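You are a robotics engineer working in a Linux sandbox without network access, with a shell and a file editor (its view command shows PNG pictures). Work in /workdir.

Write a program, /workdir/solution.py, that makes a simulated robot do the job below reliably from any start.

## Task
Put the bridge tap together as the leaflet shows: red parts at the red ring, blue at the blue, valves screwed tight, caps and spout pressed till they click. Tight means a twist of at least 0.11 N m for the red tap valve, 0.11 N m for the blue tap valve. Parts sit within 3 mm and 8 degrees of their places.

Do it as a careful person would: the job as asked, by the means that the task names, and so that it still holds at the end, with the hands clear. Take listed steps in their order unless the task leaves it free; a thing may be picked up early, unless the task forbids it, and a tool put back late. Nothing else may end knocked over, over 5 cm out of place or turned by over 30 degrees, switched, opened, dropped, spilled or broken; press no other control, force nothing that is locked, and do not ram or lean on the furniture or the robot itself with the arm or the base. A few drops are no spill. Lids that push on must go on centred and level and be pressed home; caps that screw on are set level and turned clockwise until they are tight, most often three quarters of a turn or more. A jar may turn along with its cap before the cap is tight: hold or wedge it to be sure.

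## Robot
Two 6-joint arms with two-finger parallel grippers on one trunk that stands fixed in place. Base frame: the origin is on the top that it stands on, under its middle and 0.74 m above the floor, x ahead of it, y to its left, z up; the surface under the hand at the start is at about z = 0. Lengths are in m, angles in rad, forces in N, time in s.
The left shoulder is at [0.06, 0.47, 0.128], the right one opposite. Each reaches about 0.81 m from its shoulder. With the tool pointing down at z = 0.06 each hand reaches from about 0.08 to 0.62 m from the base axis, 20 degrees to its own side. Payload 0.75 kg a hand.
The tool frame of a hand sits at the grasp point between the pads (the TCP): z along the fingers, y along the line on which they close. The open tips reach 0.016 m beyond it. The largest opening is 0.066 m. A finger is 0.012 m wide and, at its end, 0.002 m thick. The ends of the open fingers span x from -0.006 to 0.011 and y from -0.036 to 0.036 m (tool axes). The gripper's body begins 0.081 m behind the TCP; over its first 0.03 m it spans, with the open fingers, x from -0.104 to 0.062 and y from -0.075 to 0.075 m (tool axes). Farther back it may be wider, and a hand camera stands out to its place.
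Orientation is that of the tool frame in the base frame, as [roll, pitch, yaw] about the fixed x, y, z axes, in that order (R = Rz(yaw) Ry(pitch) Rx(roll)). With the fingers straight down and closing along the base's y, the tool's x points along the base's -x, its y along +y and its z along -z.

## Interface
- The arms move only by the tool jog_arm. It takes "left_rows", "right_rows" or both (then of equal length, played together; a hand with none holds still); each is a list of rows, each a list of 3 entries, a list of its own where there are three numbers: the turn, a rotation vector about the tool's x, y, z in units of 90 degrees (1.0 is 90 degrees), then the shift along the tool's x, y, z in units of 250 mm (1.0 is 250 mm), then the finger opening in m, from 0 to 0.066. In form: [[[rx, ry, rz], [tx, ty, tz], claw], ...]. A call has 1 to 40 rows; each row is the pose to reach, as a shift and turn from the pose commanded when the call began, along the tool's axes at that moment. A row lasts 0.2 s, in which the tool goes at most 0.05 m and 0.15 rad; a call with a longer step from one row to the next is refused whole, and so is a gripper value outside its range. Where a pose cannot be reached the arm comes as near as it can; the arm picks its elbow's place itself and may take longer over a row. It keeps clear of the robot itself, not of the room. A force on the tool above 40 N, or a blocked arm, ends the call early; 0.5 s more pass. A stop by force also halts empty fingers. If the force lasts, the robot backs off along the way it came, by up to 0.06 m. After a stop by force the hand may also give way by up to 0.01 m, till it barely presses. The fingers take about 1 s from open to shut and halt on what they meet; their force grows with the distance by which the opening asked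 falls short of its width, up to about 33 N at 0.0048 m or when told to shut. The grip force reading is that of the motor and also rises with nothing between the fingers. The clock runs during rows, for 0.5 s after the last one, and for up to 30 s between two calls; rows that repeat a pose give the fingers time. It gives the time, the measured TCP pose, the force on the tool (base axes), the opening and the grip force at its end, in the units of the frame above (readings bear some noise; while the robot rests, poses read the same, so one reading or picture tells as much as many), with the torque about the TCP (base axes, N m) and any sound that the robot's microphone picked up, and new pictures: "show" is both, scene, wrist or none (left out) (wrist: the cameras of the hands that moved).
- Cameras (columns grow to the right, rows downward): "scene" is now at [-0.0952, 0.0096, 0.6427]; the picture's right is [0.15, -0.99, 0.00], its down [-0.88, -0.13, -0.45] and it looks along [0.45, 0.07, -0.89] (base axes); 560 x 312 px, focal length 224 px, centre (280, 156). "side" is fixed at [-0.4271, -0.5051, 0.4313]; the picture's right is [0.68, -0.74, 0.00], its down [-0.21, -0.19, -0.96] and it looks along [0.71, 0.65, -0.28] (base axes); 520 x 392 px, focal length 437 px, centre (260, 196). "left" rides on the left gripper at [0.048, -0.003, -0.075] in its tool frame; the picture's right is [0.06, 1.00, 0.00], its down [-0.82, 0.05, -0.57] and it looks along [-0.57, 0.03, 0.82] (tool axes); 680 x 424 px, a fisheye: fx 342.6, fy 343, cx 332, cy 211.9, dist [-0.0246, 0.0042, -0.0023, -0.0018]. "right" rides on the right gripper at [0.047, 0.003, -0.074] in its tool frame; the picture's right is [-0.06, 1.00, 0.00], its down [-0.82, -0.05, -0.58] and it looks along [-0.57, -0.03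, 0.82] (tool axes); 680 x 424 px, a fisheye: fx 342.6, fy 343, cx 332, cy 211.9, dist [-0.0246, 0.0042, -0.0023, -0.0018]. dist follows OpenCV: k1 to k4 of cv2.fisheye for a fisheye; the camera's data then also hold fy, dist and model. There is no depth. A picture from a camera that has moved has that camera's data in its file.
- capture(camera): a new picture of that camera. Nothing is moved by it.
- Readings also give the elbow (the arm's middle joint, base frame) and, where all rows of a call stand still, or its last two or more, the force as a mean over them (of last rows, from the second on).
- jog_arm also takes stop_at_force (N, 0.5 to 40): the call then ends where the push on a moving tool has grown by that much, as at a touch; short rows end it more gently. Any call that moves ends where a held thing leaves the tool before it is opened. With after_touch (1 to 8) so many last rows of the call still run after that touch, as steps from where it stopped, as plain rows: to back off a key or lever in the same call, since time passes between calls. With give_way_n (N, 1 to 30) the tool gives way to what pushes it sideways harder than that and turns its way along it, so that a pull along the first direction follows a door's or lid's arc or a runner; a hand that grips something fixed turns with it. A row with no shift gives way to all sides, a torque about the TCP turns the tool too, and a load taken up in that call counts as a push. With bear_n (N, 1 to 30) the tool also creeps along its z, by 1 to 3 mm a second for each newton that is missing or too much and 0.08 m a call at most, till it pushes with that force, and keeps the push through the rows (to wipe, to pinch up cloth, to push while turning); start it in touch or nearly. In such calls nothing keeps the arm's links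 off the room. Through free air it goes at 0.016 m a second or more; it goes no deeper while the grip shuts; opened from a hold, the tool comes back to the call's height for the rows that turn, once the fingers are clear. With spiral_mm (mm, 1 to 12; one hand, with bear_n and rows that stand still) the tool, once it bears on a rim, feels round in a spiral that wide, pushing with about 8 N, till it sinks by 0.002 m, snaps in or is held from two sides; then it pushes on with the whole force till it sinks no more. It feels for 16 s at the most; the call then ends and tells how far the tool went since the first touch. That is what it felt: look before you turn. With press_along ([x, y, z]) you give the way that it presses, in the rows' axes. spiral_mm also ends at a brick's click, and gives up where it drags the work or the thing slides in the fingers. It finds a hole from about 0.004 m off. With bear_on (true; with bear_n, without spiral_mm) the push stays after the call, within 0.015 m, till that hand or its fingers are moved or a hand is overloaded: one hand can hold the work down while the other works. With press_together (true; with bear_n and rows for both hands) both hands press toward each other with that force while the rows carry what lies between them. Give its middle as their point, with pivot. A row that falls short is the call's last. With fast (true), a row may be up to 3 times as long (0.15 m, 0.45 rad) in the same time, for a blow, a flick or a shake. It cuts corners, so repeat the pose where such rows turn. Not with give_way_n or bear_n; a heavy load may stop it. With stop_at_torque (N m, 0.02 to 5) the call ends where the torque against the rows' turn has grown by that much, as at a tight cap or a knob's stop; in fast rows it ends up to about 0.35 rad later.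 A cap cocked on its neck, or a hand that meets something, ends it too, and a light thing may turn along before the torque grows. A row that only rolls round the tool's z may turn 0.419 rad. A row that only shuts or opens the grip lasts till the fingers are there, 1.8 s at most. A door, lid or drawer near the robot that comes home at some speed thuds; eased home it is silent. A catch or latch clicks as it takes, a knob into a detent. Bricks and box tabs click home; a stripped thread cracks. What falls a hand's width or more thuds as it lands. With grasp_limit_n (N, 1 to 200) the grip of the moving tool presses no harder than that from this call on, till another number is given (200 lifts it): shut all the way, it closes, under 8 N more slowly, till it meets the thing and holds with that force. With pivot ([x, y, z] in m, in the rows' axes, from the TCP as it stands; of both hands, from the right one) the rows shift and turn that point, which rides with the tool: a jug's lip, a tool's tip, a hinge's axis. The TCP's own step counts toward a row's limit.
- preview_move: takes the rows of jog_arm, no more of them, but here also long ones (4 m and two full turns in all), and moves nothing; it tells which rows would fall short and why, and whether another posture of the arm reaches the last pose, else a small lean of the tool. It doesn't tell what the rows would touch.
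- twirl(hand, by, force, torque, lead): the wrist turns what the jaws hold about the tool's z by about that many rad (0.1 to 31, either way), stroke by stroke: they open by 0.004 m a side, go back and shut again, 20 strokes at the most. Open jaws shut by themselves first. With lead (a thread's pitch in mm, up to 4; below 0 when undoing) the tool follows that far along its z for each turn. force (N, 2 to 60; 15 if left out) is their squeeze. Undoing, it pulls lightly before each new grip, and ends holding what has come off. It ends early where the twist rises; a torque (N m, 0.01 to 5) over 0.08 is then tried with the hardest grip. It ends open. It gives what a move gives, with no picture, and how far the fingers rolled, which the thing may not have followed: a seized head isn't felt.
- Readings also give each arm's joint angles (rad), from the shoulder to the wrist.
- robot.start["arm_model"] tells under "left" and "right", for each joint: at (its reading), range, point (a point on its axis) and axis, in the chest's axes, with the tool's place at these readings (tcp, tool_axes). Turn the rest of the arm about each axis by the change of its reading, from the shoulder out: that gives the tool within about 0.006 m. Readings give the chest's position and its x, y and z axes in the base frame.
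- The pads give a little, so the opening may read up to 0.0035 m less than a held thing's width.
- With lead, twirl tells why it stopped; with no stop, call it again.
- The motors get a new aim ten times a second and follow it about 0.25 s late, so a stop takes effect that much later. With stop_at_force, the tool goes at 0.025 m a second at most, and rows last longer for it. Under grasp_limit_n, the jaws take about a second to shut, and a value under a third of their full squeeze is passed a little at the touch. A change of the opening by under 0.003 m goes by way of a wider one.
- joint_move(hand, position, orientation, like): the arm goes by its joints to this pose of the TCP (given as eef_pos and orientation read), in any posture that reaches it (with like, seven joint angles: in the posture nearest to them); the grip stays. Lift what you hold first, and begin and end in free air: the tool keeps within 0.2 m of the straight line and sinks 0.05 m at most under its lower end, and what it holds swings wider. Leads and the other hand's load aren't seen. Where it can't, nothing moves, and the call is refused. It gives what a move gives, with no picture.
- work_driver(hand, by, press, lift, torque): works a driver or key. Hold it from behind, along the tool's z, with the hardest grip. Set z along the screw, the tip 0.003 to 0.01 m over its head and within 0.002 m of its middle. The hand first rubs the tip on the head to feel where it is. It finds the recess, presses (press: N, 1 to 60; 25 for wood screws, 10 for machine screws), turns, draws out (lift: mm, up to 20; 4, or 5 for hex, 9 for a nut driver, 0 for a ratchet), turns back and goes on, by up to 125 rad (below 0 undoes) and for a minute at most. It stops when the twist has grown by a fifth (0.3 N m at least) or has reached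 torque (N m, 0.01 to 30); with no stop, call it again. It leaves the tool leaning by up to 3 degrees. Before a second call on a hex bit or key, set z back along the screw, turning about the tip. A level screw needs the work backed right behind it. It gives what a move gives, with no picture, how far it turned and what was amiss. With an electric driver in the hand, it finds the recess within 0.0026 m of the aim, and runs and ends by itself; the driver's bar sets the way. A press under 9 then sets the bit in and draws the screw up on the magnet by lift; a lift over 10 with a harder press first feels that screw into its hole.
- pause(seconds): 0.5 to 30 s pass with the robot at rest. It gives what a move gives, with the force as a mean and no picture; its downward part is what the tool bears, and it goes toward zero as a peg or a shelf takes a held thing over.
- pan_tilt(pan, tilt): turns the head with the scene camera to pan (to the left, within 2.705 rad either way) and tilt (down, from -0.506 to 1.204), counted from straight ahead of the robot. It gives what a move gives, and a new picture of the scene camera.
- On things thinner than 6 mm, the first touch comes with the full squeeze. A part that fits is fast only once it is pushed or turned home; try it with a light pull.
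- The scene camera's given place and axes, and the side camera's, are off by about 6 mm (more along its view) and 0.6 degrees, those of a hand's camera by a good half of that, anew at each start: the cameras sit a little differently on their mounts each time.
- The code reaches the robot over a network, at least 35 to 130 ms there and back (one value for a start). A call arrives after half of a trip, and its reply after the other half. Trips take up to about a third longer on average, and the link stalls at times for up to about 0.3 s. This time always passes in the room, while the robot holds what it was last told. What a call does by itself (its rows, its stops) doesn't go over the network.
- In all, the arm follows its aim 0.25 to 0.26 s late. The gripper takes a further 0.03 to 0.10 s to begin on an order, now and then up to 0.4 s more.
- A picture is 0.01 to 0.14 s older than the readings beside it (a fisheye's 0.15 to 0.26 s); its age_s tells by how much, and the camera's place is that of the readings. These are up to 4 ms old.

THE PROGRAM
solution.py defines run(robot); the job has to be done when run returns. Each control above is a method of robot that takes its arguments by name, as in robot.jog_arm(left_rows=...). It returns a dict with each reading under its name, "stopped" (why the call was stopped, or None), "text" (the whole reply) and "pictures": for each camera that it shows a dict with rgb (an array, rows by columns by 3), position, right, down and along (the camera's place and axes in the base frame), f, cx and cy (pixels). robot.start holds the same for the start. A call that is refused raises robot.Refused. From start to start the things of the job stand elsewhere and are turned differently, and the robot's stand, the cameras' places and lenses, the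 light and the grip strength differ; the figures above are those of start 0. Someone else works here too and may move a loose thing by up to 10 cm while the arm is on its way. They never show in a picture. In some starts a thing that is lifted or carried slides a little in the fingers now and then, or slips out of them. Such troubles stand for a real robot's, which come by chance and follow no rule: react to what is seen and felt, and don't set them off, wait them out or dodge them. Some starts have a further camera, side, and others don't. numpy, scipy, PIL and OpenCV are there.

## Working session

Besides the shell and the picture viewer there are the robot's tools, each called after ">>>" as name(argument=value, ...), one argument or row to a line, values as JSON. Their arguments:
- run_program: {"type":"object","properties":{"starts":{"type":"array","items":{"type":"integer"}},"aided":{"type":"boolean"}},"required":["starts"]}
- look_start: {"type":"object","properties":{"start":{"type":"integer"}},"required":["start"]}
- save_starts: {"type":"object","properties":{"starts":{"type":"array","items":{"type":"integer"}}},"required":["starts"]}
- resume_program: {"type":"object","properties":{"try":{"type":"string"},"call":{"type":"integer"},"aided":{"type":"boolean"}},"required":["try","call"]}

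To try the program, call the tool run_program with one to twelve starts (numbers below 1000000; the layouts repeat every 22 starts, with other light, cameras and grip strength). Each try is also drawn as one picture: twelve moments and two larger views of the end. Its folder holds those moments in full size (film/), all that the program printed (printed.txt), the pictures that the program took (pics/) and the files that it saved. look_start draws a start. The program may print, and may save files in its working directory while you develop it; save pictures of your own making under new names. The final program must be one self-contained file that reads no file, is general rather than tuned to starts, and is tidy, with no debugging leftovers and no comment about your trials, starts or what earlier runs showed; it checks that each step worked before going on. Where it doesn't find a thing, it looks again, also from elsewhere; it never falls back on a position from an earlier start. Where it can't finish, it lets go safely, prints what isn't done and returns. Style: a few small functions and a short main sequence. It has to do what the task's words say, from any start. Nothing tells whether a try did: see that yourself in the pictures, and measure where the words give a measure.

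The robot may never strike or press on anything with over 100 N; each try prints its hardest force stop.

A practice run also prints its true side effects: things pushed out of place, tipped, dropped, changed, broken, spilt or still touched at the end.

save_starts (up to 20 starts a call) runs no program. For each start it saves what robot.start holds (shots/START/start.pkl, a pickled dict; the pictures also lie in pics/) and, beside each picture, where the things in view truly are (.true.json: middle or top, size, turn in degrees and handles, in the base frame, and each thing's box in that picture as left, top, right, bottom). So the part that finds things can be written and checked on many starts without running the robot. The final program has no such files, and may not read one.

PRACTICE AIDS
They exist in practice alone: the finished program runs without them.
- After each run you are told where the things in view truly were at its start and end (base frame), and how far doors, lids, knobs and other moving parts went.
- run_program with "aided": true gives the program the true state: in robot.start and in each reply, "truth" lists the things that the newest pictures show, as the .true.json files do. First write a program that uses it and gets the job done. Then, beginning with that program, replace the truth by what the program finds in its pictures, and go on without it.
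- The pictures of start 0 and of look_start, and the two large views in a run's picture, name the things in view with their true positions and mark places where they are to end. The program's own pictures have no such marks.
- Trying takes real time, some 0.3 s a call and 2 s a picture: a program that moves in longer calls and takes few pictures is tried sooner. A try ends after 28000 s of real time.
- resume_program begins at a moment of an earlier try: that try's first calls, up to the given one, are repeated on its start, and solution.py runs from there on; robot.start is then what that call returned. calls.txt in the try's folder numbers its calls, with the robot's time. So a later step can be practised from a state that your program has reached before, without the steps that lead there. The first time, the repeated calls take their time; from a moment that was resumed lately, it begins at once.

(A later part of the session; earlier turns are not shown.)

>>> run_program(
  starts=[165,166,167,168,169,170,171,172,173,174,175],
)

```text
start 165: the program ran to its end; ended at 1067 s after 462 calls; force stops 0; side effects: none; picture: runs/049_start165/film.png
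truly, at the start (base frame, m): bridge tap body middle [0.297, 0.11, 0.047], turned -85.0 degrees; valve shroud middle [0.468, 0.44, 0.022], turned 148.0 degrees; cross head middle [0.343, 0.4, 0.019], turned -104.0 degrees; valve shroud middle [0.427, 0.304, 0.022], turned 145.0 degrees; cross head middle [0.125, 0.235, 0.01], turned 126.0 degrees; red tap valve middle [0.293, 0.522, 0.05], turned -121.0 degrees; red index cap middle [0.278, -0.14, 0.017], turned -165.0 degrees; blue tap valve middle [0.336, 0.335, 0.05], turned 20.0 degrees; blue index cap middle [0.45, -0.152, 0.017], turned 147.0 degrees; swan neck spout middle [0.357, -0.22, 0.102], turned -85.0 degrees; bridge tap parts board middle [0.312, -0.184, 0.05], turned -85.0 degrees; bridge tap parts board middle [0.325, 0.425, 0.021], turned -90.0 degrees; bridge tap leaflet middle [0.618, 0.056, 0.133], turned -79.0 degrees
truly, at the end (base frame, m): bridge tap body middle [0.293, 0.112, 0.047], turned -86.0 degrees; valve shroud middle [0.298, 0.037, 0.099], turned 102.0 degrees; cross head middle [0.288, 0.187, 0.122], turned -84.0 degrees; valve shroud middle [0.288, 0.186, 0.099], turned 144.0 degrees; cross head middle [0.298, 0.037, 0.122], turned -176.0 degrees; red tap valve middle [0.288, 0.187, 0.099], turned -132.0 degrees; red index cap middle [0.288, 0.187, 0.14], turned -147.0 degrees; blue tap valve middle [0.298, 0.037, 0.099], turned -12.0 degrees; blue index cap middle [0.298, 0.037, 0.14], turned -134.0 degrees; swan neck spout middle [0.24, 0.11, 0.157], turned -87.0 degrees; bridge tap parts board middle [0.325, 0.425, 0.021], turned -90.0 degrees; brown spares box left lid wing middle [0.439, -0.559, 0.002], turned to 0.0 degrees (shut 90.0, open 0.0); brown spares box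 left back ear middle [0.425, -0.658, 0.002], turned to 0.0 degrees (shut 90.0, open 0.0); brown spares box tuck flap middle [0.56, -0.468, 0.002], turned to -0.0 degrees (shut 90.0, open 0.0); brown spares box lid middle [0.56, -0.561, 0.002], turned to -0.0 degrees (shut 90.0, open 0.0); blue hinge carton middle [0.23, -0.73, 0.01], turned 86.0 degrees
truly, parts that move: brown spares box left lid wing turns from 90 (shut) to 0 (open) degrees: 0 at the start, 0 to 0 on the way, 0 at the end; brown spares box left back ear turns from 90 (shut) to 0 (open) degrees: 0 at the start, 0 to 0 on the way, 0 at the end; brown spares box tuck flap turns from 90 (shut) to 0 (open) degrees: -0 at the start, -0 to -0 on the way, -0 at the end; brown spares box lid turns from 90 (shut) to 0 (open) degrees: -0 at the start, -0 to -0 on the way, -0 at the end
The tap is together.

start 166: the program ran to its end; ended at 1179 s after 500 calls; force stops 0; side effects: none; picture: runs/049_start166/film.png
truly, at the start (base frame, m): bridge tap body middle [0.258, 0.084, 0.047], turned 31.0 degrees; valve shroud middle [0.277, 0.441, 0.022], turned 151.0 degrees; cross head middle [0.564, 0.428, 0.01], turned -164.0 degrees; valve shroud middle [0.227, 0.381, 0.022], turned -9.0 degrees; cross head middle [0.187, 0.284, 0.019], turned 9.0 degrees; red tap valve middle [0.497, 0.364, 0.041], turned -12.0 degrees; red index cap middle [0.256, -0.13, 0.017], turned 171.0 degrees; blue tap valve middle [0.385, 0.269, 0.05], turned 26.0 degrees; blue index cap middle [0.433, -0.206, 0.017], turned -66.0 degrees; swan neck spout middle [0.344, -0.275, 0.102], turned -97.0 degrees; bridge tap parts board middle [0.308, -0.23, 0.05], turned -97.0 degrees; bridge tap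 leaflet middle [0.62, -0.001, 0.133], turned -82.0 degrees; bridge tap parts board middle [0.325, 0.375, 0.021], turned -90.0 degrees
truly, at the end (base frame, m): bridge tap body middle [0.255, 0.089, 0.047], turned 31.0 degrees; valve shroud middle [0.32, 0.126, 0.099], turned 151.0 degrees; cross head middle [0.191, 0.05, 0.122], turned -150.0 degrees; valve shroud middle [0.19, 0.05, 0.099], turned -12.0 degrees; cross head middle [0.32, 0.127, 0.122], turned 29.0 degrees; red tap valve middle [0.19, 0.05, 0.099], turned -14.0 degrees; red index cap middle [0.19, 0.05, 0.14], turned -160.0 degrees; blue tap valve middle [0.319, 0.127, 0.099], turned 26.0 degrees; blue index cap middle [0.319, 0.127, 0.14], turned 42.0 degrees; swan neck spout middle [0.282, 0.043, 0.157], turned 31.0 degrees; bridge tap parts board middle [0.325, 0.375, 0.021], turned -90.0 degrees; brown spares box left lid wing middle [0.439, -0.609, 0.002], turned to 0.0 degrees (shut 90.0, open 0.0); bridge tap parts board middle [0.307, -0.23, 0.05], turned -97.0 degrees; brown spares box tuck flap middle [0.56, -0.518, 0.002], turned to -0.0 degrees (shut 90.0, open 0.0); brown spares box left back ear middle [0.425, -0.708, 0.002], turned to 0.0 degrees (shut 90.0, open 0.0); brown spares box lid middle [0.56, -0.611, 0.002], turned to -0.0 degrees (shut 90.0, open 0.0)
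truly, parts that move: brown spares box left lid wing turns from 90 (shut) to 0 (open) degrees: 0 at the start, 0 to 0 on the way, 0 at the end; brown spares box tuck flap turns from 90 (shut) to 0 (open) degrees: -0 at the start, -0 to -0 on the way, -0 at the end; brown spares box left back ear turns from 90 (shut) to 0 (open) degrees: 0 at the start, 0 to 0 on the way, 0 at the end; brown spares box lid turns from 90 (shut) to 0 (open) degrees: -0 at the start, -0 to -0 on the way, -0 at the end; brown spares box right lid wing turns from 90 (shut) to 0 (open) degrees: 0 at the start, 0 to 0 on the way, 0 at the end; brown spares box back wall turns from 90 (shut) to 0 (open) degrees: -0 at the start, -0 to -0 on the way, -0 at the end
Trouble: the shroud is no longer where it was.
The tap is together.

start 167: the program ran to its end; ended at 1104 s after 461 calls; force stops 0; side effects: none; picture: runs/049_start167/film.png
truly, at the start (base frame, m): bridge tap body middle [0.263, -0.034, 0.047], turned -122.0 degrees; valve shroud middle [0.335, 0.376, 0.022], turned 25.0 degrees; cross head middle [0.058, 0.308, 0.01], turned -28.0 degrees; valve shroud middle [0.399, 0.393, 0.022], turned 128.0 degrees; cross head middle [0.11, 0.195, 0.01], turned -82.0 degrees; red tap valve middle [0.473, 0.367, 0.05], turned -89.0 degrees; red index cap middle [0.311, -0.36, 0.017], turned -35.0 degrees; blue tap valve middle [0.422, 0.17, 0.05], turned -13.0 degrees; blue index cap middle [0.359, -0.327, 0.017], turned 176.0 degrees; swan neck spout middle [0.324, -0.419, 0.102], turned -98.0 degrees; bridge tap parts board middle [0.325, 0.275, 0.021], turned -90.0 degrees; bridge tap parts board middle [0.288, -0.374, 0.05], turned -98.0 degrees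; bridge tap leaflet middle [0.614, -0.1, 0.133], turned -84.0 degrees
truly, at the end (base frame, m): bridge tap body middle [0.263, -0.033, 0.047], turned -122.0 degrees; valve shroud middle [0.224, -0.098, 0.099], turned 10.0 degrees; cross head middle [0.303, 0.031, 0.122], turned -32.0 degrees; valve shroud middle [0.303, 0.03, 0.099], turned 139.0 degrees; cross head middle [0.223, -0.097, 0.122], turned -121.0 degrees; red tap valve middle [0.302, 0.031, 0.099], turned -137.0 degrees; red index cap middle [0.302, 0.031, 0.14], turned 173.0 degrees; blue tap valve middle [0.223, -0.097, 0.099], turned -15.0 degrees; blue index cap middle [0.223, -0.097, 0.14], turned -126.0 degrees; swan neck spout middle [0.218, -0.004, 0.157], turned -122.0 degrees; bridge tap parts board middle [0.288, -0.374, 0.05], turned -98.0 degrees; bridge tap parts board middle [0.325, 0.275, 0.021], turned -90.0 degrees; brown spares box left lid wing middle [0.439, -0.709, 0.002], turned to 0.0 degrees (shut 90.0, open 0.0); brown spares box tuck flap middle [0.56, -0.618, 0.002], turned to -0.0 degrees (shut 90.0, open 0.0)
truly, parts that move: brown spares box left lid wing turns from 90 (shut) to 0 (open) degrees: 0 at the start, 0 to 0 on the way, 0 at the end; brown spares box tuck flap turns from 90 (shut) to 0 (open) degrees: -0 at the start, -0 to -0 on the way, -0 at the end; brown spares box lid turns from 90 (shut) to 0 (open) degrees: -0 at the start, -0 to -0 on the way, -0 at the end; brown spares box left back ear turns from 90 (shut) to 0 (open) degrees: 0 at the start, 0 to 0 on the way, 0 at the end
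The tap is together.

start 168: the program ran to its end; ended at 1162 s after 469 calls; force stops 0; side effects: none; picture: runs/049_start168/film.png
truly, at the start (base frame, m): bridge tap body middle [0.236, 0.09, 0.047], turned 173.0 degrees; valve shroud middle [0.287, 0.503, 0.022], turned 86.0 degrees; cross head middle [0.35, 0.361, 0.019], turned 3.0 degrees; valve shroud middle [0.42, 0.243, 0.013], turned 146.0 degrees; cross head middle [0.536, 0.536, 0.01], turned 14.0 degrees; red tap valve middle [0.339, 0.482, 0.05], turned 101.0 degrees; red index cap middle [0.252, -0.151, 0.017], turned 104.0 degrees; blue tap valve middle [0.443, 0.39, 0.05], turned -94.0 degrees; blue index cap middle [0.277, -0.108, 0.017], turned -153.0 degrees; swan neck spout middle [0.308, -0.231, 0.102], turned -88.0 degrees; bridge tap parts board middle [0.325, 0.425, 0.021], turned -90.0 degrees; bridge tap parts board middle [0.265, -0.193, 0.05], turned -88.0 degrees; bridge tap leaflet middle [0.619, 0.069, 0.133], turned -80.0 degrees
truly, at the end (base frame, m): bridge tap body middle [0.236, 0.092, 0.047], turned 173.0 degrees; valve shroud middle [0.162, 0.1, 0.099], turned 84.0 degrees; cross head middle [0.311, 0.083, 0.122], turned -7.0 degrees; valve shroud middle [0.311, 0.083, 0.099], turned 123.0 degrees; cross head middle [0.162, 0.101, 0.122], turned -6.0 degrees; red tap valve middle [0.311, 0.084, 0.099], turned 91.0 degrees; red index cap middle [0.311, 0.084, 0.14], turned 128.0 degrees; blue tap valve middle [0.162, 0.101, 0.099], turned -96.0 degrees; blue index cap middle [0.162, 0.101, 0.14], turned -145.0 degrees; swan neck spout middle [0.243, 0.145, 0.157], turned 173.0 degrees; bridge tap parts board middle [0.325, 0.425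, 0.021], turned -90.0 degrees; brown spares box left lid wing middle [0.439, -0.559, 0.002], turned to 0.0 degrees (shut 90.0, open 0.0); brown spares box left back ear middle [0.425, -0.658, 0.002], turned to 0.0 degrees (shut 90.0, open 0.0); brown spares box tuck flap middle [0.56, -0.468, 0.002], turned to -0.0 degrees (shut 90.0, open 0.0); bridge tap parts board middle [0.265, -0.193, 0.05], turned -88.0 degrees; brown spares box lid middle [0.56, -0.561, 0.002], turned to -0.0 degrees (shut 90.0, open 0.0)
truly, parts that move: brown spares box left lid wing turns from 90 (shut) to 0 (open) degrees: 0 at the start, 0 to 0 on the way, 0 at the end; brown spares box left back ear turns from 90 (shut) to 0 (open) degrees: 0 at the start, 0 to 0 on the way, 0 at the end; brown spares box tuck flap turns from 90 (shut) to 0 (open) degrees: -0 at the start, -0 to -0 on the way, -0 at the end; brown spares box lid turns from 90 (shut) to 0 (open) degrees: -0 at the start, -0 to -0 on the way, -0 at the end
The tap is together.

start 169: the program ran to its end; ended at 1079 s after 434 calls; force stops 0; side effects: none; picture: runs/049_start169/film.png
truly, at the start (base frame, m): bridge tap body middle [0.249, 0.109, 0.047], turned -91.0 degrees; valve shroud middle [0.101, 0.342, 0.013], turned 37.0 degrees; cross head middle [0.21, 0.504, 0.019], turned 134.0 degrees; valve shroud middle [0.31, 0.307, 0.022], turned -48.0 degrees; cross head middle [0.18, 0.308, 0.019], turned 4.0 degrees; red tap valve middle [0.545, 0.496, 0.011], turned -102.0 degrees; red index cap middle [0.208, -0.098, 0.017], turned -67.0 degrees; blue tap valve middle [0.395, 0.28, 0.041], turned 38.0 degrees; blue index cap middle [0.341, -0.227, 0.017], turned -159.0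 degrees; swan neck spout middle [0.326, -0.27, 0.102], turned -99.0 degrees; brown spares box left lid wing middle [0.439, -0.559, 0.002], turned to 0.0 degrees (shut 90.0, open 0.0); brown spares box tuck flap middle [0.56, -0.468, 0.002], turned to -0.0 degrees (shut 90.0, open 0.0); brown spares box lid middle [0.56, -0.561, 0.002], turned to -0.0 degrees (shut 90.0, open 0.0); brown spares box left back ear middle [0.425, -0.658, 0.002], turned to 0.0 degrees (shut 90.0, open 0.0); bridge tap parts board middle [0.325, 0.425, 0.021], turned -90.0 degrees; brown spares box back wall middle [0.56, -0.657, 0.002], turned to -0.0 degrees (shut 90.0, open 0.0)
truly, at the end (base frame, m): bridge tap body middle [0.248, 0.11, 0.047], turned -91.0 degrees; valve shroud middle [0.249, 0.185, 0.099], turned 36.0 degrees; cross head middle [0.249, 0.184, 0.122], turned 89.0 degrees; valve shroud middle [0.247, 0.035, 0.099], turned -64.0 degrees; cross head middle [0.247, 0.034, 0.122], turned -1.0 degrees; red tap valve middle [0.249, 0.185, 0.099], turned -73.0 degrees; red index cap middle [0.249, 0.185, 0.14], turned -23.0 degrees; blue tap valve middle [0.247, 0.035, 0.099], turned -8.0 degrees; blue index cap middle [0.247, 0.035, 0.14], turned -27.0 degrees; swan neck spout middle [0.195, 0.111, 0.157], turned -92.0 degrees; bridge tap parts board middle [0.325, 0.425, 0.021], turned -90.0 degrees; brown spares box left lid wing middle [0.439, -0.559, 0.002], turned to 0.0 degrees (shut 90.0, open 0.0); brown spares box left back ear middle [0.425, -0.658, 0.002], turned to 0.0 degrees (shut 90.0, open 0.0); bridge tap parts board middle [0.291, -0.224, 0.05], turned -99.0 degrees; brown spares box tuck flap middle [0.56, -0.468, 0.002], turned to -0.0 degrees (shut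 90.0, open 0.0); brown spares box lid middle [0.56, -0.561, 0.002], turned to -0.0 degrees (shut 90.0, open 0.0)
truly, parts that move: brown spares box left lid wing turns from 90 (shut) to 0 (open) degrees: 0 at the start, 0 to 0 on the way, 0 at the end; brown spares box tuck flap turns from 90 (shut) to 0 (open) degrees: -0 at the start, -0 to -0 on the way, -0 at the end; brown spares box lid turns from 90 (shut) to 0 (open) degrees: -0 at the start, -0 to -0 on the way, -0 at the end; brown spares box left back ear turns from 90 (shut) to 0 (open) degrees: 0 at the start, 0 to 0 on the way, 0 at the end; brown spares box back wall turns from 90 (shut) to 0 (open) degrees: -0 at the start, -0 to -0 on the way, -0 at the end
The tap is together.

start 170: the program ran to its end; ended at 1062 s after 453 calls; force stops 0; side effects: none; picture: runs/049_start170/film.png
truly, at the start (base frame, m): bridge tap body middle [0.231, -0.033, 0.047], turned -10.0 degrees; valve shroud middle [0.326, 0.264, 0.022], turned -2.0 degrees; cross head middle [0.486, 0.267, 0.014], turned -130.0 degrees; valve shroud middle [0.157, 0.262, 0.018], turned 174.0 degrees; cross head middle [0.063, 0.279, 0.01], turned 27.0 degrees; red tap valve middle [0.313, 0.341, 0.05], turned 23.0 degrees; red index cap middle [0.197, -0.315, 0.017], turned -127.0 degrees; blue tap valve middle [0.405, 0.172, 0.053], turned -76.0 degrees; blue index cap middle [0.361, -0.288, 0.017], turned -145.0 degrees; swan neck spout middle [0.359, -0.403, 0.102], turned -92.0 degrees; bridge tap parts board middle [0.325, 0.275, 0.021], turned -90.0 degrees; bridge tap parts board middle [0.319, -0.362, 0.05], turned -92.0 degrees; bridge tap leaflet middle [0.613, -0.045, 0.133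], turned -97.0 degrees
truly, at the end (base frame, m): bridge tap body middle [0.23, -0.037, 0.047], turned -10.0 degrees; valve shroud middle [0.304, -0.05, 0.099], turned -26.0 degrees; cross head middle [0.156, -0.024, 0.122], turned -100.0 degrees; valve shroud middle [0.157, -0.025, 0.099], turned 177.0 degrees; cross head middle [0.304, -0.05, 0.122], turned 170.0 degrees; red tap valve middle [0.156, -0.025, 0.099], turned -38.0 degrees; red index cap middle [0.156, -0.025, 0.14], turned -123.0 degrees; blue tap valve middle [0.304, -0.05, 0.099], turned -56.0 degrees; blue index cap middle [0.304, -0.05, 0.14], turned -140.0 degrees; swan neck spout middle [0.221, -0.09, 0.157], turned -10.0 degrees; bridge tap parts board middle [0.319, -0.362, 0.05], turned -92.0 degrees; bridge tap parts board middle [0.325, 0.275, 0.021], turned -90.0 degrees; brown spares box left lid wing middle [0.439, -0.709, 0.002], turned to 0.0 degrees (shut 90.0, open 0.0); brown spares box tuck flap middle [0.56, -0.618, 0.002], turned to -0.0 degrees (shut 90.0, open 0.0); brown spares box lid middle [0.56, -0.711, 0.002], turned to -0.0 degrees (shut 90.0, open 0.0)
truly, parts that move: brown spares box left lid wing turns from 90 (shut) to 0 (open) degrees: 0 at the start, 0 to 0 on the way, 0 at the end; brown spares box tuck flap turns from 90 (shut) to 0 (open) degrees: -0 at the start, -0 to -0 on the way, -0 at the end; brown spares box lid turns from 90 (shut) to 0 (open) degrees: -0 at the start, -0 to -0 on the way, -0 at the end
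The tap is together.

start 171: the program ran to its end; ended at 1169 s after 460 calls; force stops 0; side effects: none; picture: runs/049_start171/film.png
truly, at the start (base frame, m): bridge tap body middle [0.189, 0.203, 0.047], turned -157.0 degrees; valve shroud middle [0.522, 0.528, 0.013], turned 64.0 degrees; cross head middle [0.18, 0.586, 0.019], turned 24.0 degrees; valve shroud middle [0.441, 0.109, 0.013], turned 150.0 degrees; cross head middle [0.276, 0.54, 0.019], turned 155.0 degrees; red tap valve middle [0.438, 0.508, 0.05], turned 166.0 degrees; red index cap middle [0.202, -0.114, 0.017], turned -11.0 degrees; blue tap valve middle [0.484, 0.443, 0.041], turned -112.0 degrees; blue index cap middle [0.305, -0.037, 0.017], turned 60.0 degrees; swan neck spout middle [0.349, -0.169, 0.102], turned -82.0 degrees; brown spares box left lid wing middle [0.439, -0.509, 0.002], turned to 0.0 degrees (shut 90.0, open 0.0); brown spares box left back ear middle [0.425, -0.608, 0.002], turned to 0.0 degrees (shut 90.0, open 0.0); brown spares box lid middle [0.56, -0.511, 0.002], turned to -0.0 degrees (shut 90.0, open 0.0); brown spares box tuck flap middle [0.56, -0.418, 0.002], turned to -0.0 degrees (shut 90.0, open 0.0); brown spares box back wall middle [0.56, -0.607, 0.002], turned to -0.0 degrees (shut 90.0, open 0.0); brown spares box left wall top middle [0.385, -0.705, 0.002], turned to 0.0 degrees (shut 90.0, open 0.0)
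truly, at the end (base frame, m): bridge tap body middle [0.186, 0.209, 0.047], turned -157.0 degrees; valve shroud middle [0.117, 0.179, 0.099], turned 71.0 degrees; cross head middle [0.255, 0.238, 0.122], turned 23.0 degrees; valve shroud middle [0.256, 0.238, 0.099], turned 161.0 degrees; cross head middle [0.117, 0.18, 0.122], turned 113.0 degrees; red tap valve middle [0.255, 0.238, 0.099], turned 143.0 degrees; red index cap middle [0.255, 0.238, 0.14], turned -35.0 degrees; blue tap valve middle [0.117, 0.18, 0.099], turned -128.0 degrees; blue index cap middle [0.117, 0.18, 0.14], turned 8.0 degrees; swan neck spout middle [0.166, 0.259, 0.157], turned -158.0 degrees; bridge tap parts board middle [0.316, 0.485, 0.021], turned -89.0 degrees; brown spares box left lid wing middle [0.439, -0.509, 0.002], turned to 0.0 degrees (shut 90.0, open 0.0); brown spares box left back ear middle [0.425, -0.608, 0.002], turned to 0.0 degrees (shut 90.0, open 0.0); blue hinge carton middle [0.23, -0.68, 0.01], turned 86.0 degrees; brown spares box left inner wall middle [0.351, -0.705, 0.002], turned to 0.0 degrees (shut 90.0, open 0.0); brown spares box left wall top middle [0.385, -0.705, 0.002], turned to 0.0 degrees (shut 90.0, open 0.0)
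truly, parts that move: brown spares box left lid wing turns from 90 (shut) to 0 (open) degrees: 0 at the start, 0 to 0 on the way, 0 at the end; brown spares box left back ear turns from 90 (shut) to 0 (open) degrees: 0 at the start, 0 to 0 on the way, 0 at the end; brown spares box lid turns from 90 (shut) to 0 (open) degrees: -0 at the start, -0 to -0 on the way, -0 at the end; brown spares box tuck flap turns from 90 (shut) to 0 (open) degrees: -0 at the start, -0 to -0 on the way, -0 at the end; brown spares box back wall turns from 90 (shut) to 0 (open) degrees: -0 at the start, -0 to -0 on the way, -0 at the end; brown spares box left wall top turns from 90 (shut) to 0 (open) degrees: 0 at the start, 0 to 0 on the way, 0 at the end; brown spares box left inner wall turns from 90 (shut) to 0 (open) degrees: 0 at the start, 0 to 0 on the way, 0 at the end; brown spares box right lid wing turns from 90 (shut) to 0 (open) degrees: 0 at the start, 0 to 0 on the way, 0 at the end
The tap is together.

start 172: the program ran to its end; ended at 1131 s after 451 calls; force stops 0; side effects: none; picture: runs/049_start172/film.png
truly, at the start (base frame, m): bridge tap body middle [0.258, -0.01, 0.047], turned -156.0 degrees; valve shroud middle [0.317, 0.165, 0.013], turned 71.0 degrees; cross head middle [0.243, 0.489, 0.01], turned 53.0 degrees; valve shroud middle [0.132, 0.191, 0.013], turned 126.0 degrees; cross head middle [0.237, 0.167, 0.01], turned -10.0 degrees; red tap valve middle [0.366, 0.316, 0.05], turned 89.0 degrees; red index cap middle [0.259, -0.206, 0.017], turned -145.0 degrees; blue tap valve middle [0.458, 0.298, 0.05], turned -67.0 degrees; blue index cap middle [0.371, -0.184, 0.017], turned 100.0 degrees; swan neck spout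 middle [0.355, -0.328, 0.102], turned -88.0 degrees; bridge tap parts board middle [0.325, 0.325, 0.021], turned -90.0 degrees; bridge tap parts board middle [0.312, -0.29, 0.05], turned -88.0 degrees; bridge tap leaflet middle [0.609, 0.094, 0.133], turned -94.0 degrees
truly, at the end (base frame, m): bridge tap body middle [0.257, -0.009, 0.047], turned -154.0 degrees; valve shroud middle [0.19, -0.044, 0.099], turned 68.0 degrees; cross head middle [0.324, 0.024, 0.122], turned 26.0 degrees; valve shroud middle [0.324, 0.023, 0.099], turned 135.0 degrees; cross head middle [0.19, -0.043, 0.122], turned -63.0 degrees; red tap valve middle [0.324, 0.024, 0.099], turned 55.0 degrees; red index cap middle [0.324, 0.024, 0.14], turned -120.0 degrees; blue tap valve middle [0.19, -0.043, 0.099], turned -139.0 degrees; blue index cap middle [0.19, -0.043, 0.14], turned 142.0 degrees; swan neck spout middle [0.234, 0.039, 0.157], turned -154.0 degrees; bridge tap parts board middle [0.325, 0.325, 0.021], turned -90.0 degrees; bridge tap parts board middle [0.312, -0.29, 0.05], turned -88.0 degrees; brown spares box left lid wing middle [0.439, -0.659, 0.002], turned to 0.0 degrees (shut 90.0, open 0.0); brown spares box tuck flap middle [0.56, -0.568, 0.002], turned to -0.0 degrees (shut 90.0, open 0.0); brown spares box lid middle [0.56, -0.661, 0.002], turned to -0.0 degrees (shut 90.0, open 0.0); brown spares box left back ear middle [0.425, -0.758, 0.002], turned to 0.0 degrees (shut 90.0, open 0.0)
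truly, parts that move: brown spares box left lid wing turns from 90 (shut) to 0 (open) degrees: 0 at the start, 0 to 0 on the way, 0 at the end; brown spares box tuck flap turns from 90 (shut) to 0 (open) degrees: -0 at the start, -0 to -0 on the way, -0 at the end; brown spares box left back ear turns from 90 (shut) to 0 (open) degrees: 0 at the start, 0 to 0 on the way, 0 at the end; brown spares box lid turns from 90 (shut) to 0 (open) degrees: -0 at the start, -0 to -0 on the way, -0 at the end
The tap is together.

start 173: the program ran to its end; ended at 1313 s after 552 calls; force stops 0; side effects: none; picture: runs/049_start173/film.png
truly, at the start (base frame, m): bridge tap body middle [0.244, 0.063, 0.047], turned -33.0 degrees; valve shroud middle [0.346, 0.377, 0.022], turned 76.0 degrees; cross head middle [0.251, 0.477, 0.019], turned 130.0 degrees; valve shroud middle [0.49, 0.448, 0.018], turned -55.0 degrees; cross head middle [0.094, 0.321, 0.01], turned 112.0 degrees; red tap valve middle [0.462, 0.375, 0.05], turned 104.0 degrees; red index cap middle [0.266, -0.139, 0.017], turned 151.0 degrees; blue tap valve middle [0.449, 0.26, 0.05], turned 158.0 degrees; blue index cap middle [0.478, -0.218, 0.009], turned -58.0 degrees; swan neck spout middle [0.336, -0.27, 0.102], turned -90.0 degrees; bridge tap parts board middle [0.325, 0.375, 0.021], turned -90.0 degrees; bridge tap parts board middle [0.295, -0.23, 0.05], turned -90.0 degrees; bridge tap leaflet middle [0.622, 0.078, 0.133], turned -89.0 degrees
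truly, at the end (base frame, m): bridge tap body middle [0.243, 0.067, 0.047], turned -34.0 degrees; valve shroud middle [0.181, 0.109, 0.099], turned 59.0 degrees; cross head middle [0.306, 0.025, 0.122], turned 146.0 degrees; valve shroud middle [0.306, 0.025, 0.099], turned -104.0 degrees; cross head middle [0.181, 0.109, 0.122], turned 56.0 degrees; red tap valve middle [0.181, 0.109, 0.099], turned 101.0 degrees; red index cap middle [0.181, 0.109, 0.14], turned 133.0 degrees; blue tap valve middle [0.306, 0.025, 0.099], turned 144.0 degrees; blue index cap middle [0.306, 0.025, 0.14], turned 129.0 degrees; swan neck spout middle [0.214, 0.023, 0.157], turned -33.0 degrees; bridge tap parts board middle [0.325, 0.375, 0.021], turned -90.0 degrees; brown spares box left lid wing middle [0.439, -0.609, 0.002], turned to 0.0 degrees (shut 90.0, open 0.0); bridge tap parts board middle [0.295, -0.23, 0.05], turned -90.0 degrees; brown spares box tuck flap middle [0.56, -0.518, 0.002], turned to -0.0 degrees (shut 90.0, open 0.0); brown spares box left back ear middle [0.425, -0.708, 0.002], turned to 0.0 degrees (shut 90.0, open 0.0); brown spares box lid middle [0.56, -0.611, 0.002], turned to -0.0 degrees (shut 90.0, open 0.0)
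truly, parts that move: brown spares box left lid wing turns from 90 (shut) to 0 (open) degrees: 0 at the start, 0 to 0 on the way, 0 at the end; brown spares box tuck flap turns from 90 (shut) to 0 (open) degrees: -0 at the start, -0 to -0 on the way, -0 at the end; brown spares box left back ear turns from 90 (shut) to 0 (open) degrees: 0 at the start, 0 to 0 on the way, 0 at the end; brown spares box lid turns from 90 (shut) to 0 (open) degrees: -0 at the start, -0 to -0 on the way, -0 at the end
Trouble: the fingers did not close well on the shroud.
The tap is together.

start 174: the program ran to its end; ended at 1245 s after 518 calls; force stops 0; side effects: none; picture: runs/049_start174/film.png
truly, at the start (base frame, m): bridge tap body middle [0.23, -0.033, 0.047], turned 176.0 degrees; valve shroud middle [0.205, 0.357, 0.022], turned 130.0 degrees; cross head middle [0.087, 0.331, 0.01], turned 119.0 degrees; valve shroud middle [0.26, 0.106, 0.013], turned -108.0 degrees; cross head middle [0.163, 0.115, 0.01], turned -155.0 degrees; red tap valve middle [0.306, 0.424, 0.05], turned -77.0 degrees; red index cap middle [0.174, -0.2, 0.017], turned -33.0 degrees; blue tap valve middle [0.318, 0.275, 0.052], turned -16.0 degrees; blue index cap middle [0.412, -0.111, 0.008], turned -116.0 degrees; swan neck spout middle [0.304, -0.337, 0.102], turned -92.0 degrees; bridge tap parts board middle [0.264, -0.295, 0.05], turned -92.0 degrees; bridge tap parts board middle [0.275, 0.325, 0.021], turned -90.0 degrees; bridge tap leaflet middle [0.577, -0.015, 0.133], turned -84.0 degrees
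truly, at the end (base frame, m): bridge tap body middle [0.229, -0.035, 0.047], turned 176.0 degrees; valve shroud middle [0.305, -0.041, 0.099], turned -25.0 degrees; cross head middle [0.305, -0.041, 0.122], turned -3.0 degrees; valve shroud middle [0.154, -0.03, 0.099], turned -110.0 degrees; cross head middle [0.154, -0.031, 0.122], turned -96.0 degrees; red tap valve middle [0.304, -0.04, 0.099], turned -112.0 degrees; red index cap middle [0.304, -0.04, 0.14], turned -67.0 degrees; blue tap valve middle [0.154, -0.03, 0.099], turned -79.0 degrees; blue index cap middle [0.154, -0.03, 0.14], turned -151.0 degrees; swan neck spout middle [0.232, 0.018, 0.157], turned 177.0 degrees; bridge tap parts board middle [0.275, 0.325, 0.021], turned -90.0 degrees; bridge tap parts board middle [0.264, -0.295, 0.05], turned -92.0 degrees; brown spares box left lid wing middle [0.389, -0.659, 0.002], turned to 0.0 degrees (shut 90.0, open 0.0); brown spares box tuck flap middle [0.51, -0.568, 0.002], turned to -0.0 degrees (shut 90.0, open 0.0); brown spares box lid middle [0.51, -0.661, 0.002], turned to -0.0 degrees (shut 90.0, open 0.0); brown spares box left back ear middle [0.375, -0.758, 0.002], turned to 0.0 degrees (shut 90.0, open 0.0)
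truly, parts that move: brown spares box left lid wing turns from 90 (shut) to 0 (open) degrees: 0 at the start, 0 to 0 on the way, 0 at the end; brown spares box tuck flap turns from 90 (shut) to 0 (open) degrees: -0 at the start, -0 to -0 on the way, -0 at the end; brown spares box lid turns from 90 (shut) to 0 (open) degrees: -0 at the start, -0 to -0 on the way, -0 at the end; brown spares box left back ear turns from 90 (shut) to 0 (open) degrees: 0 at the start, 0 to 0 on the way, 0 at the end
The tap is together.

start 175: the program ran to its end; ended at 1524 s after 639 calls; force stops 0; side effects: none; picture: runs/049_start175/film.png
truly, at the start (base frame, m): bridge tap body middle [0.249, -0.028, 0.047], turned 80.0 degrees; valve shroud middle [0.406, 0.064, 0.013], turned 141.0 degrees; cross head middle [0.333, 0.428, 0.01], turned 37.0 degrees; valve shroud middle [0.05, 0.191, 0.013], turned -130.0 degrees; cross head middle [0.202, 0.376, 0.019], turned 87.0 degrees; red tap valve middle [0.452, 0.325, 0.05], turned -67.0 degrees; red index cap middle [0.168, -0.219, 0.017], turned -37.0 degrees; blue tap valve middle [0.425, 0.127, 0.041], turned 119.0 degrees; blue index cap middle [0.319, -0.224, 0.017], turned 57.0 degrees; swan neck spout middle [0.327, -0.36, 0.102], turned -89.0 degrees; bridge tap leaflet middle [0.588, -0.089, 0.133], turned -96.0 degrees; bridge tap parts board middle [0.325, 0.275, 0.021], turned -90.0 degrees; bridge tap parts board middle [0.285, -0.321, 0.05], turned -89.0 degrees
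truly, at the end (base frame, m): bridge tap body middle [0.248, -0.028, 0.047], turned 80.0 degrees; valve shroud middle [0.234, -0.103, 0.099], turned 82.0 degrees; cross head middle [0.262, 0.046, 0.122], turned -11.0 degrees; valve shroud middle [0.261, 0.046, 0.099], turned -123.0 degrees; cross head middle [0.186, -0.366, 0.019], turned -141.0 degrees; red tap valve middle [0.235, -0.102, 0.099], turned -136.0 degrees; red index cap middle [0.168, -0.219, 0.017], turned -37.0 degrees; blue tap valve middle [0.262, 0.046, 0.099], turned 142.0 degrees; blue index cap middle [0.319, -0.224, 0.017], turned 57.0 degrees; swan neck spout middle [0.327, -0.36, 0.102], turned -89.0 degrees; bridge tap parts board middle [0.285, -0.32, 0.05], turned -89.0 degrees; bridge tap parts board middle [0.325, 0.275, 0.021], turned -90.0 degrees; brown spares box left lid wing middle [0.439, -0.709, 0.002], turned to 0.0 degrees (shut 90.0, open 0.0); brown spares box tuck flap middle [0.56, -0.618, 0.002], turned to -0.0 degrees (shut 90.0, open 0.0)
truly, parts that move: brown spares box left lid wing turns from 90 (shut) to 0 (open) degrees: 0 at the start, 0 to 0 on the way, 0 at the end; brown spares box tuck flap turns from 90 (shut) to 0 (open) degrees: -0 at the start, -0 to -0 on the way, -0 at the end; brown spares box lid turns from 90 (shut) to 0 (open) degrees: -0 at the start, -0 to -0 on the way, -0 at the end
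Trouble: the cross head has left the fingers.
Trouble: the cross head has left the fingers.
Trouble: no hand can take the cross head as it lies.
Trouble: the cross head does not go on.
Trouble: the cross head is no longer where it was.
Trouble: the right hand was held up.
Trouble: the right hand was held up.
Trouble: the right hand was held up.
Trouble: the right hand was held up.
Not done: red cross head, blue cap, red cap, middle spout, blue cross head
```

```bash
cd /workdir; ls runs/049_start175; cat runs/049_start175/printed.txt; wc -l runs/049_start175/calls.txt; ls runs/049_start175/pics | wc -l; head -5 runs/049_start175/calls.txt
```

```text
calls.txt
film
film.png
pics
printed.txt
solution.py
Trouble: the cross head has left the fingers.
Trouble: the cross head has left the fingers.
Trouble: no hand can take the cross head as it lies.
Trouble: the cross head does not go on.
Trouble: the cross head is no longer where it was.
Trouble: the right hand was held up.
Trouble: the right hand was held up.
Trouble: the right hand was held up.
Trouble: the right hand was held up.
Not done: red cross head, blue cap, red cap, middle spout, blue cross head
639 runs/049_start175/calls.txt
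246
1 0.8 s joint_move
2 3.8 s jog_arm
3 3.9 s capture
4 4.8 s joint_move
5 8.6 s jog_arm
```

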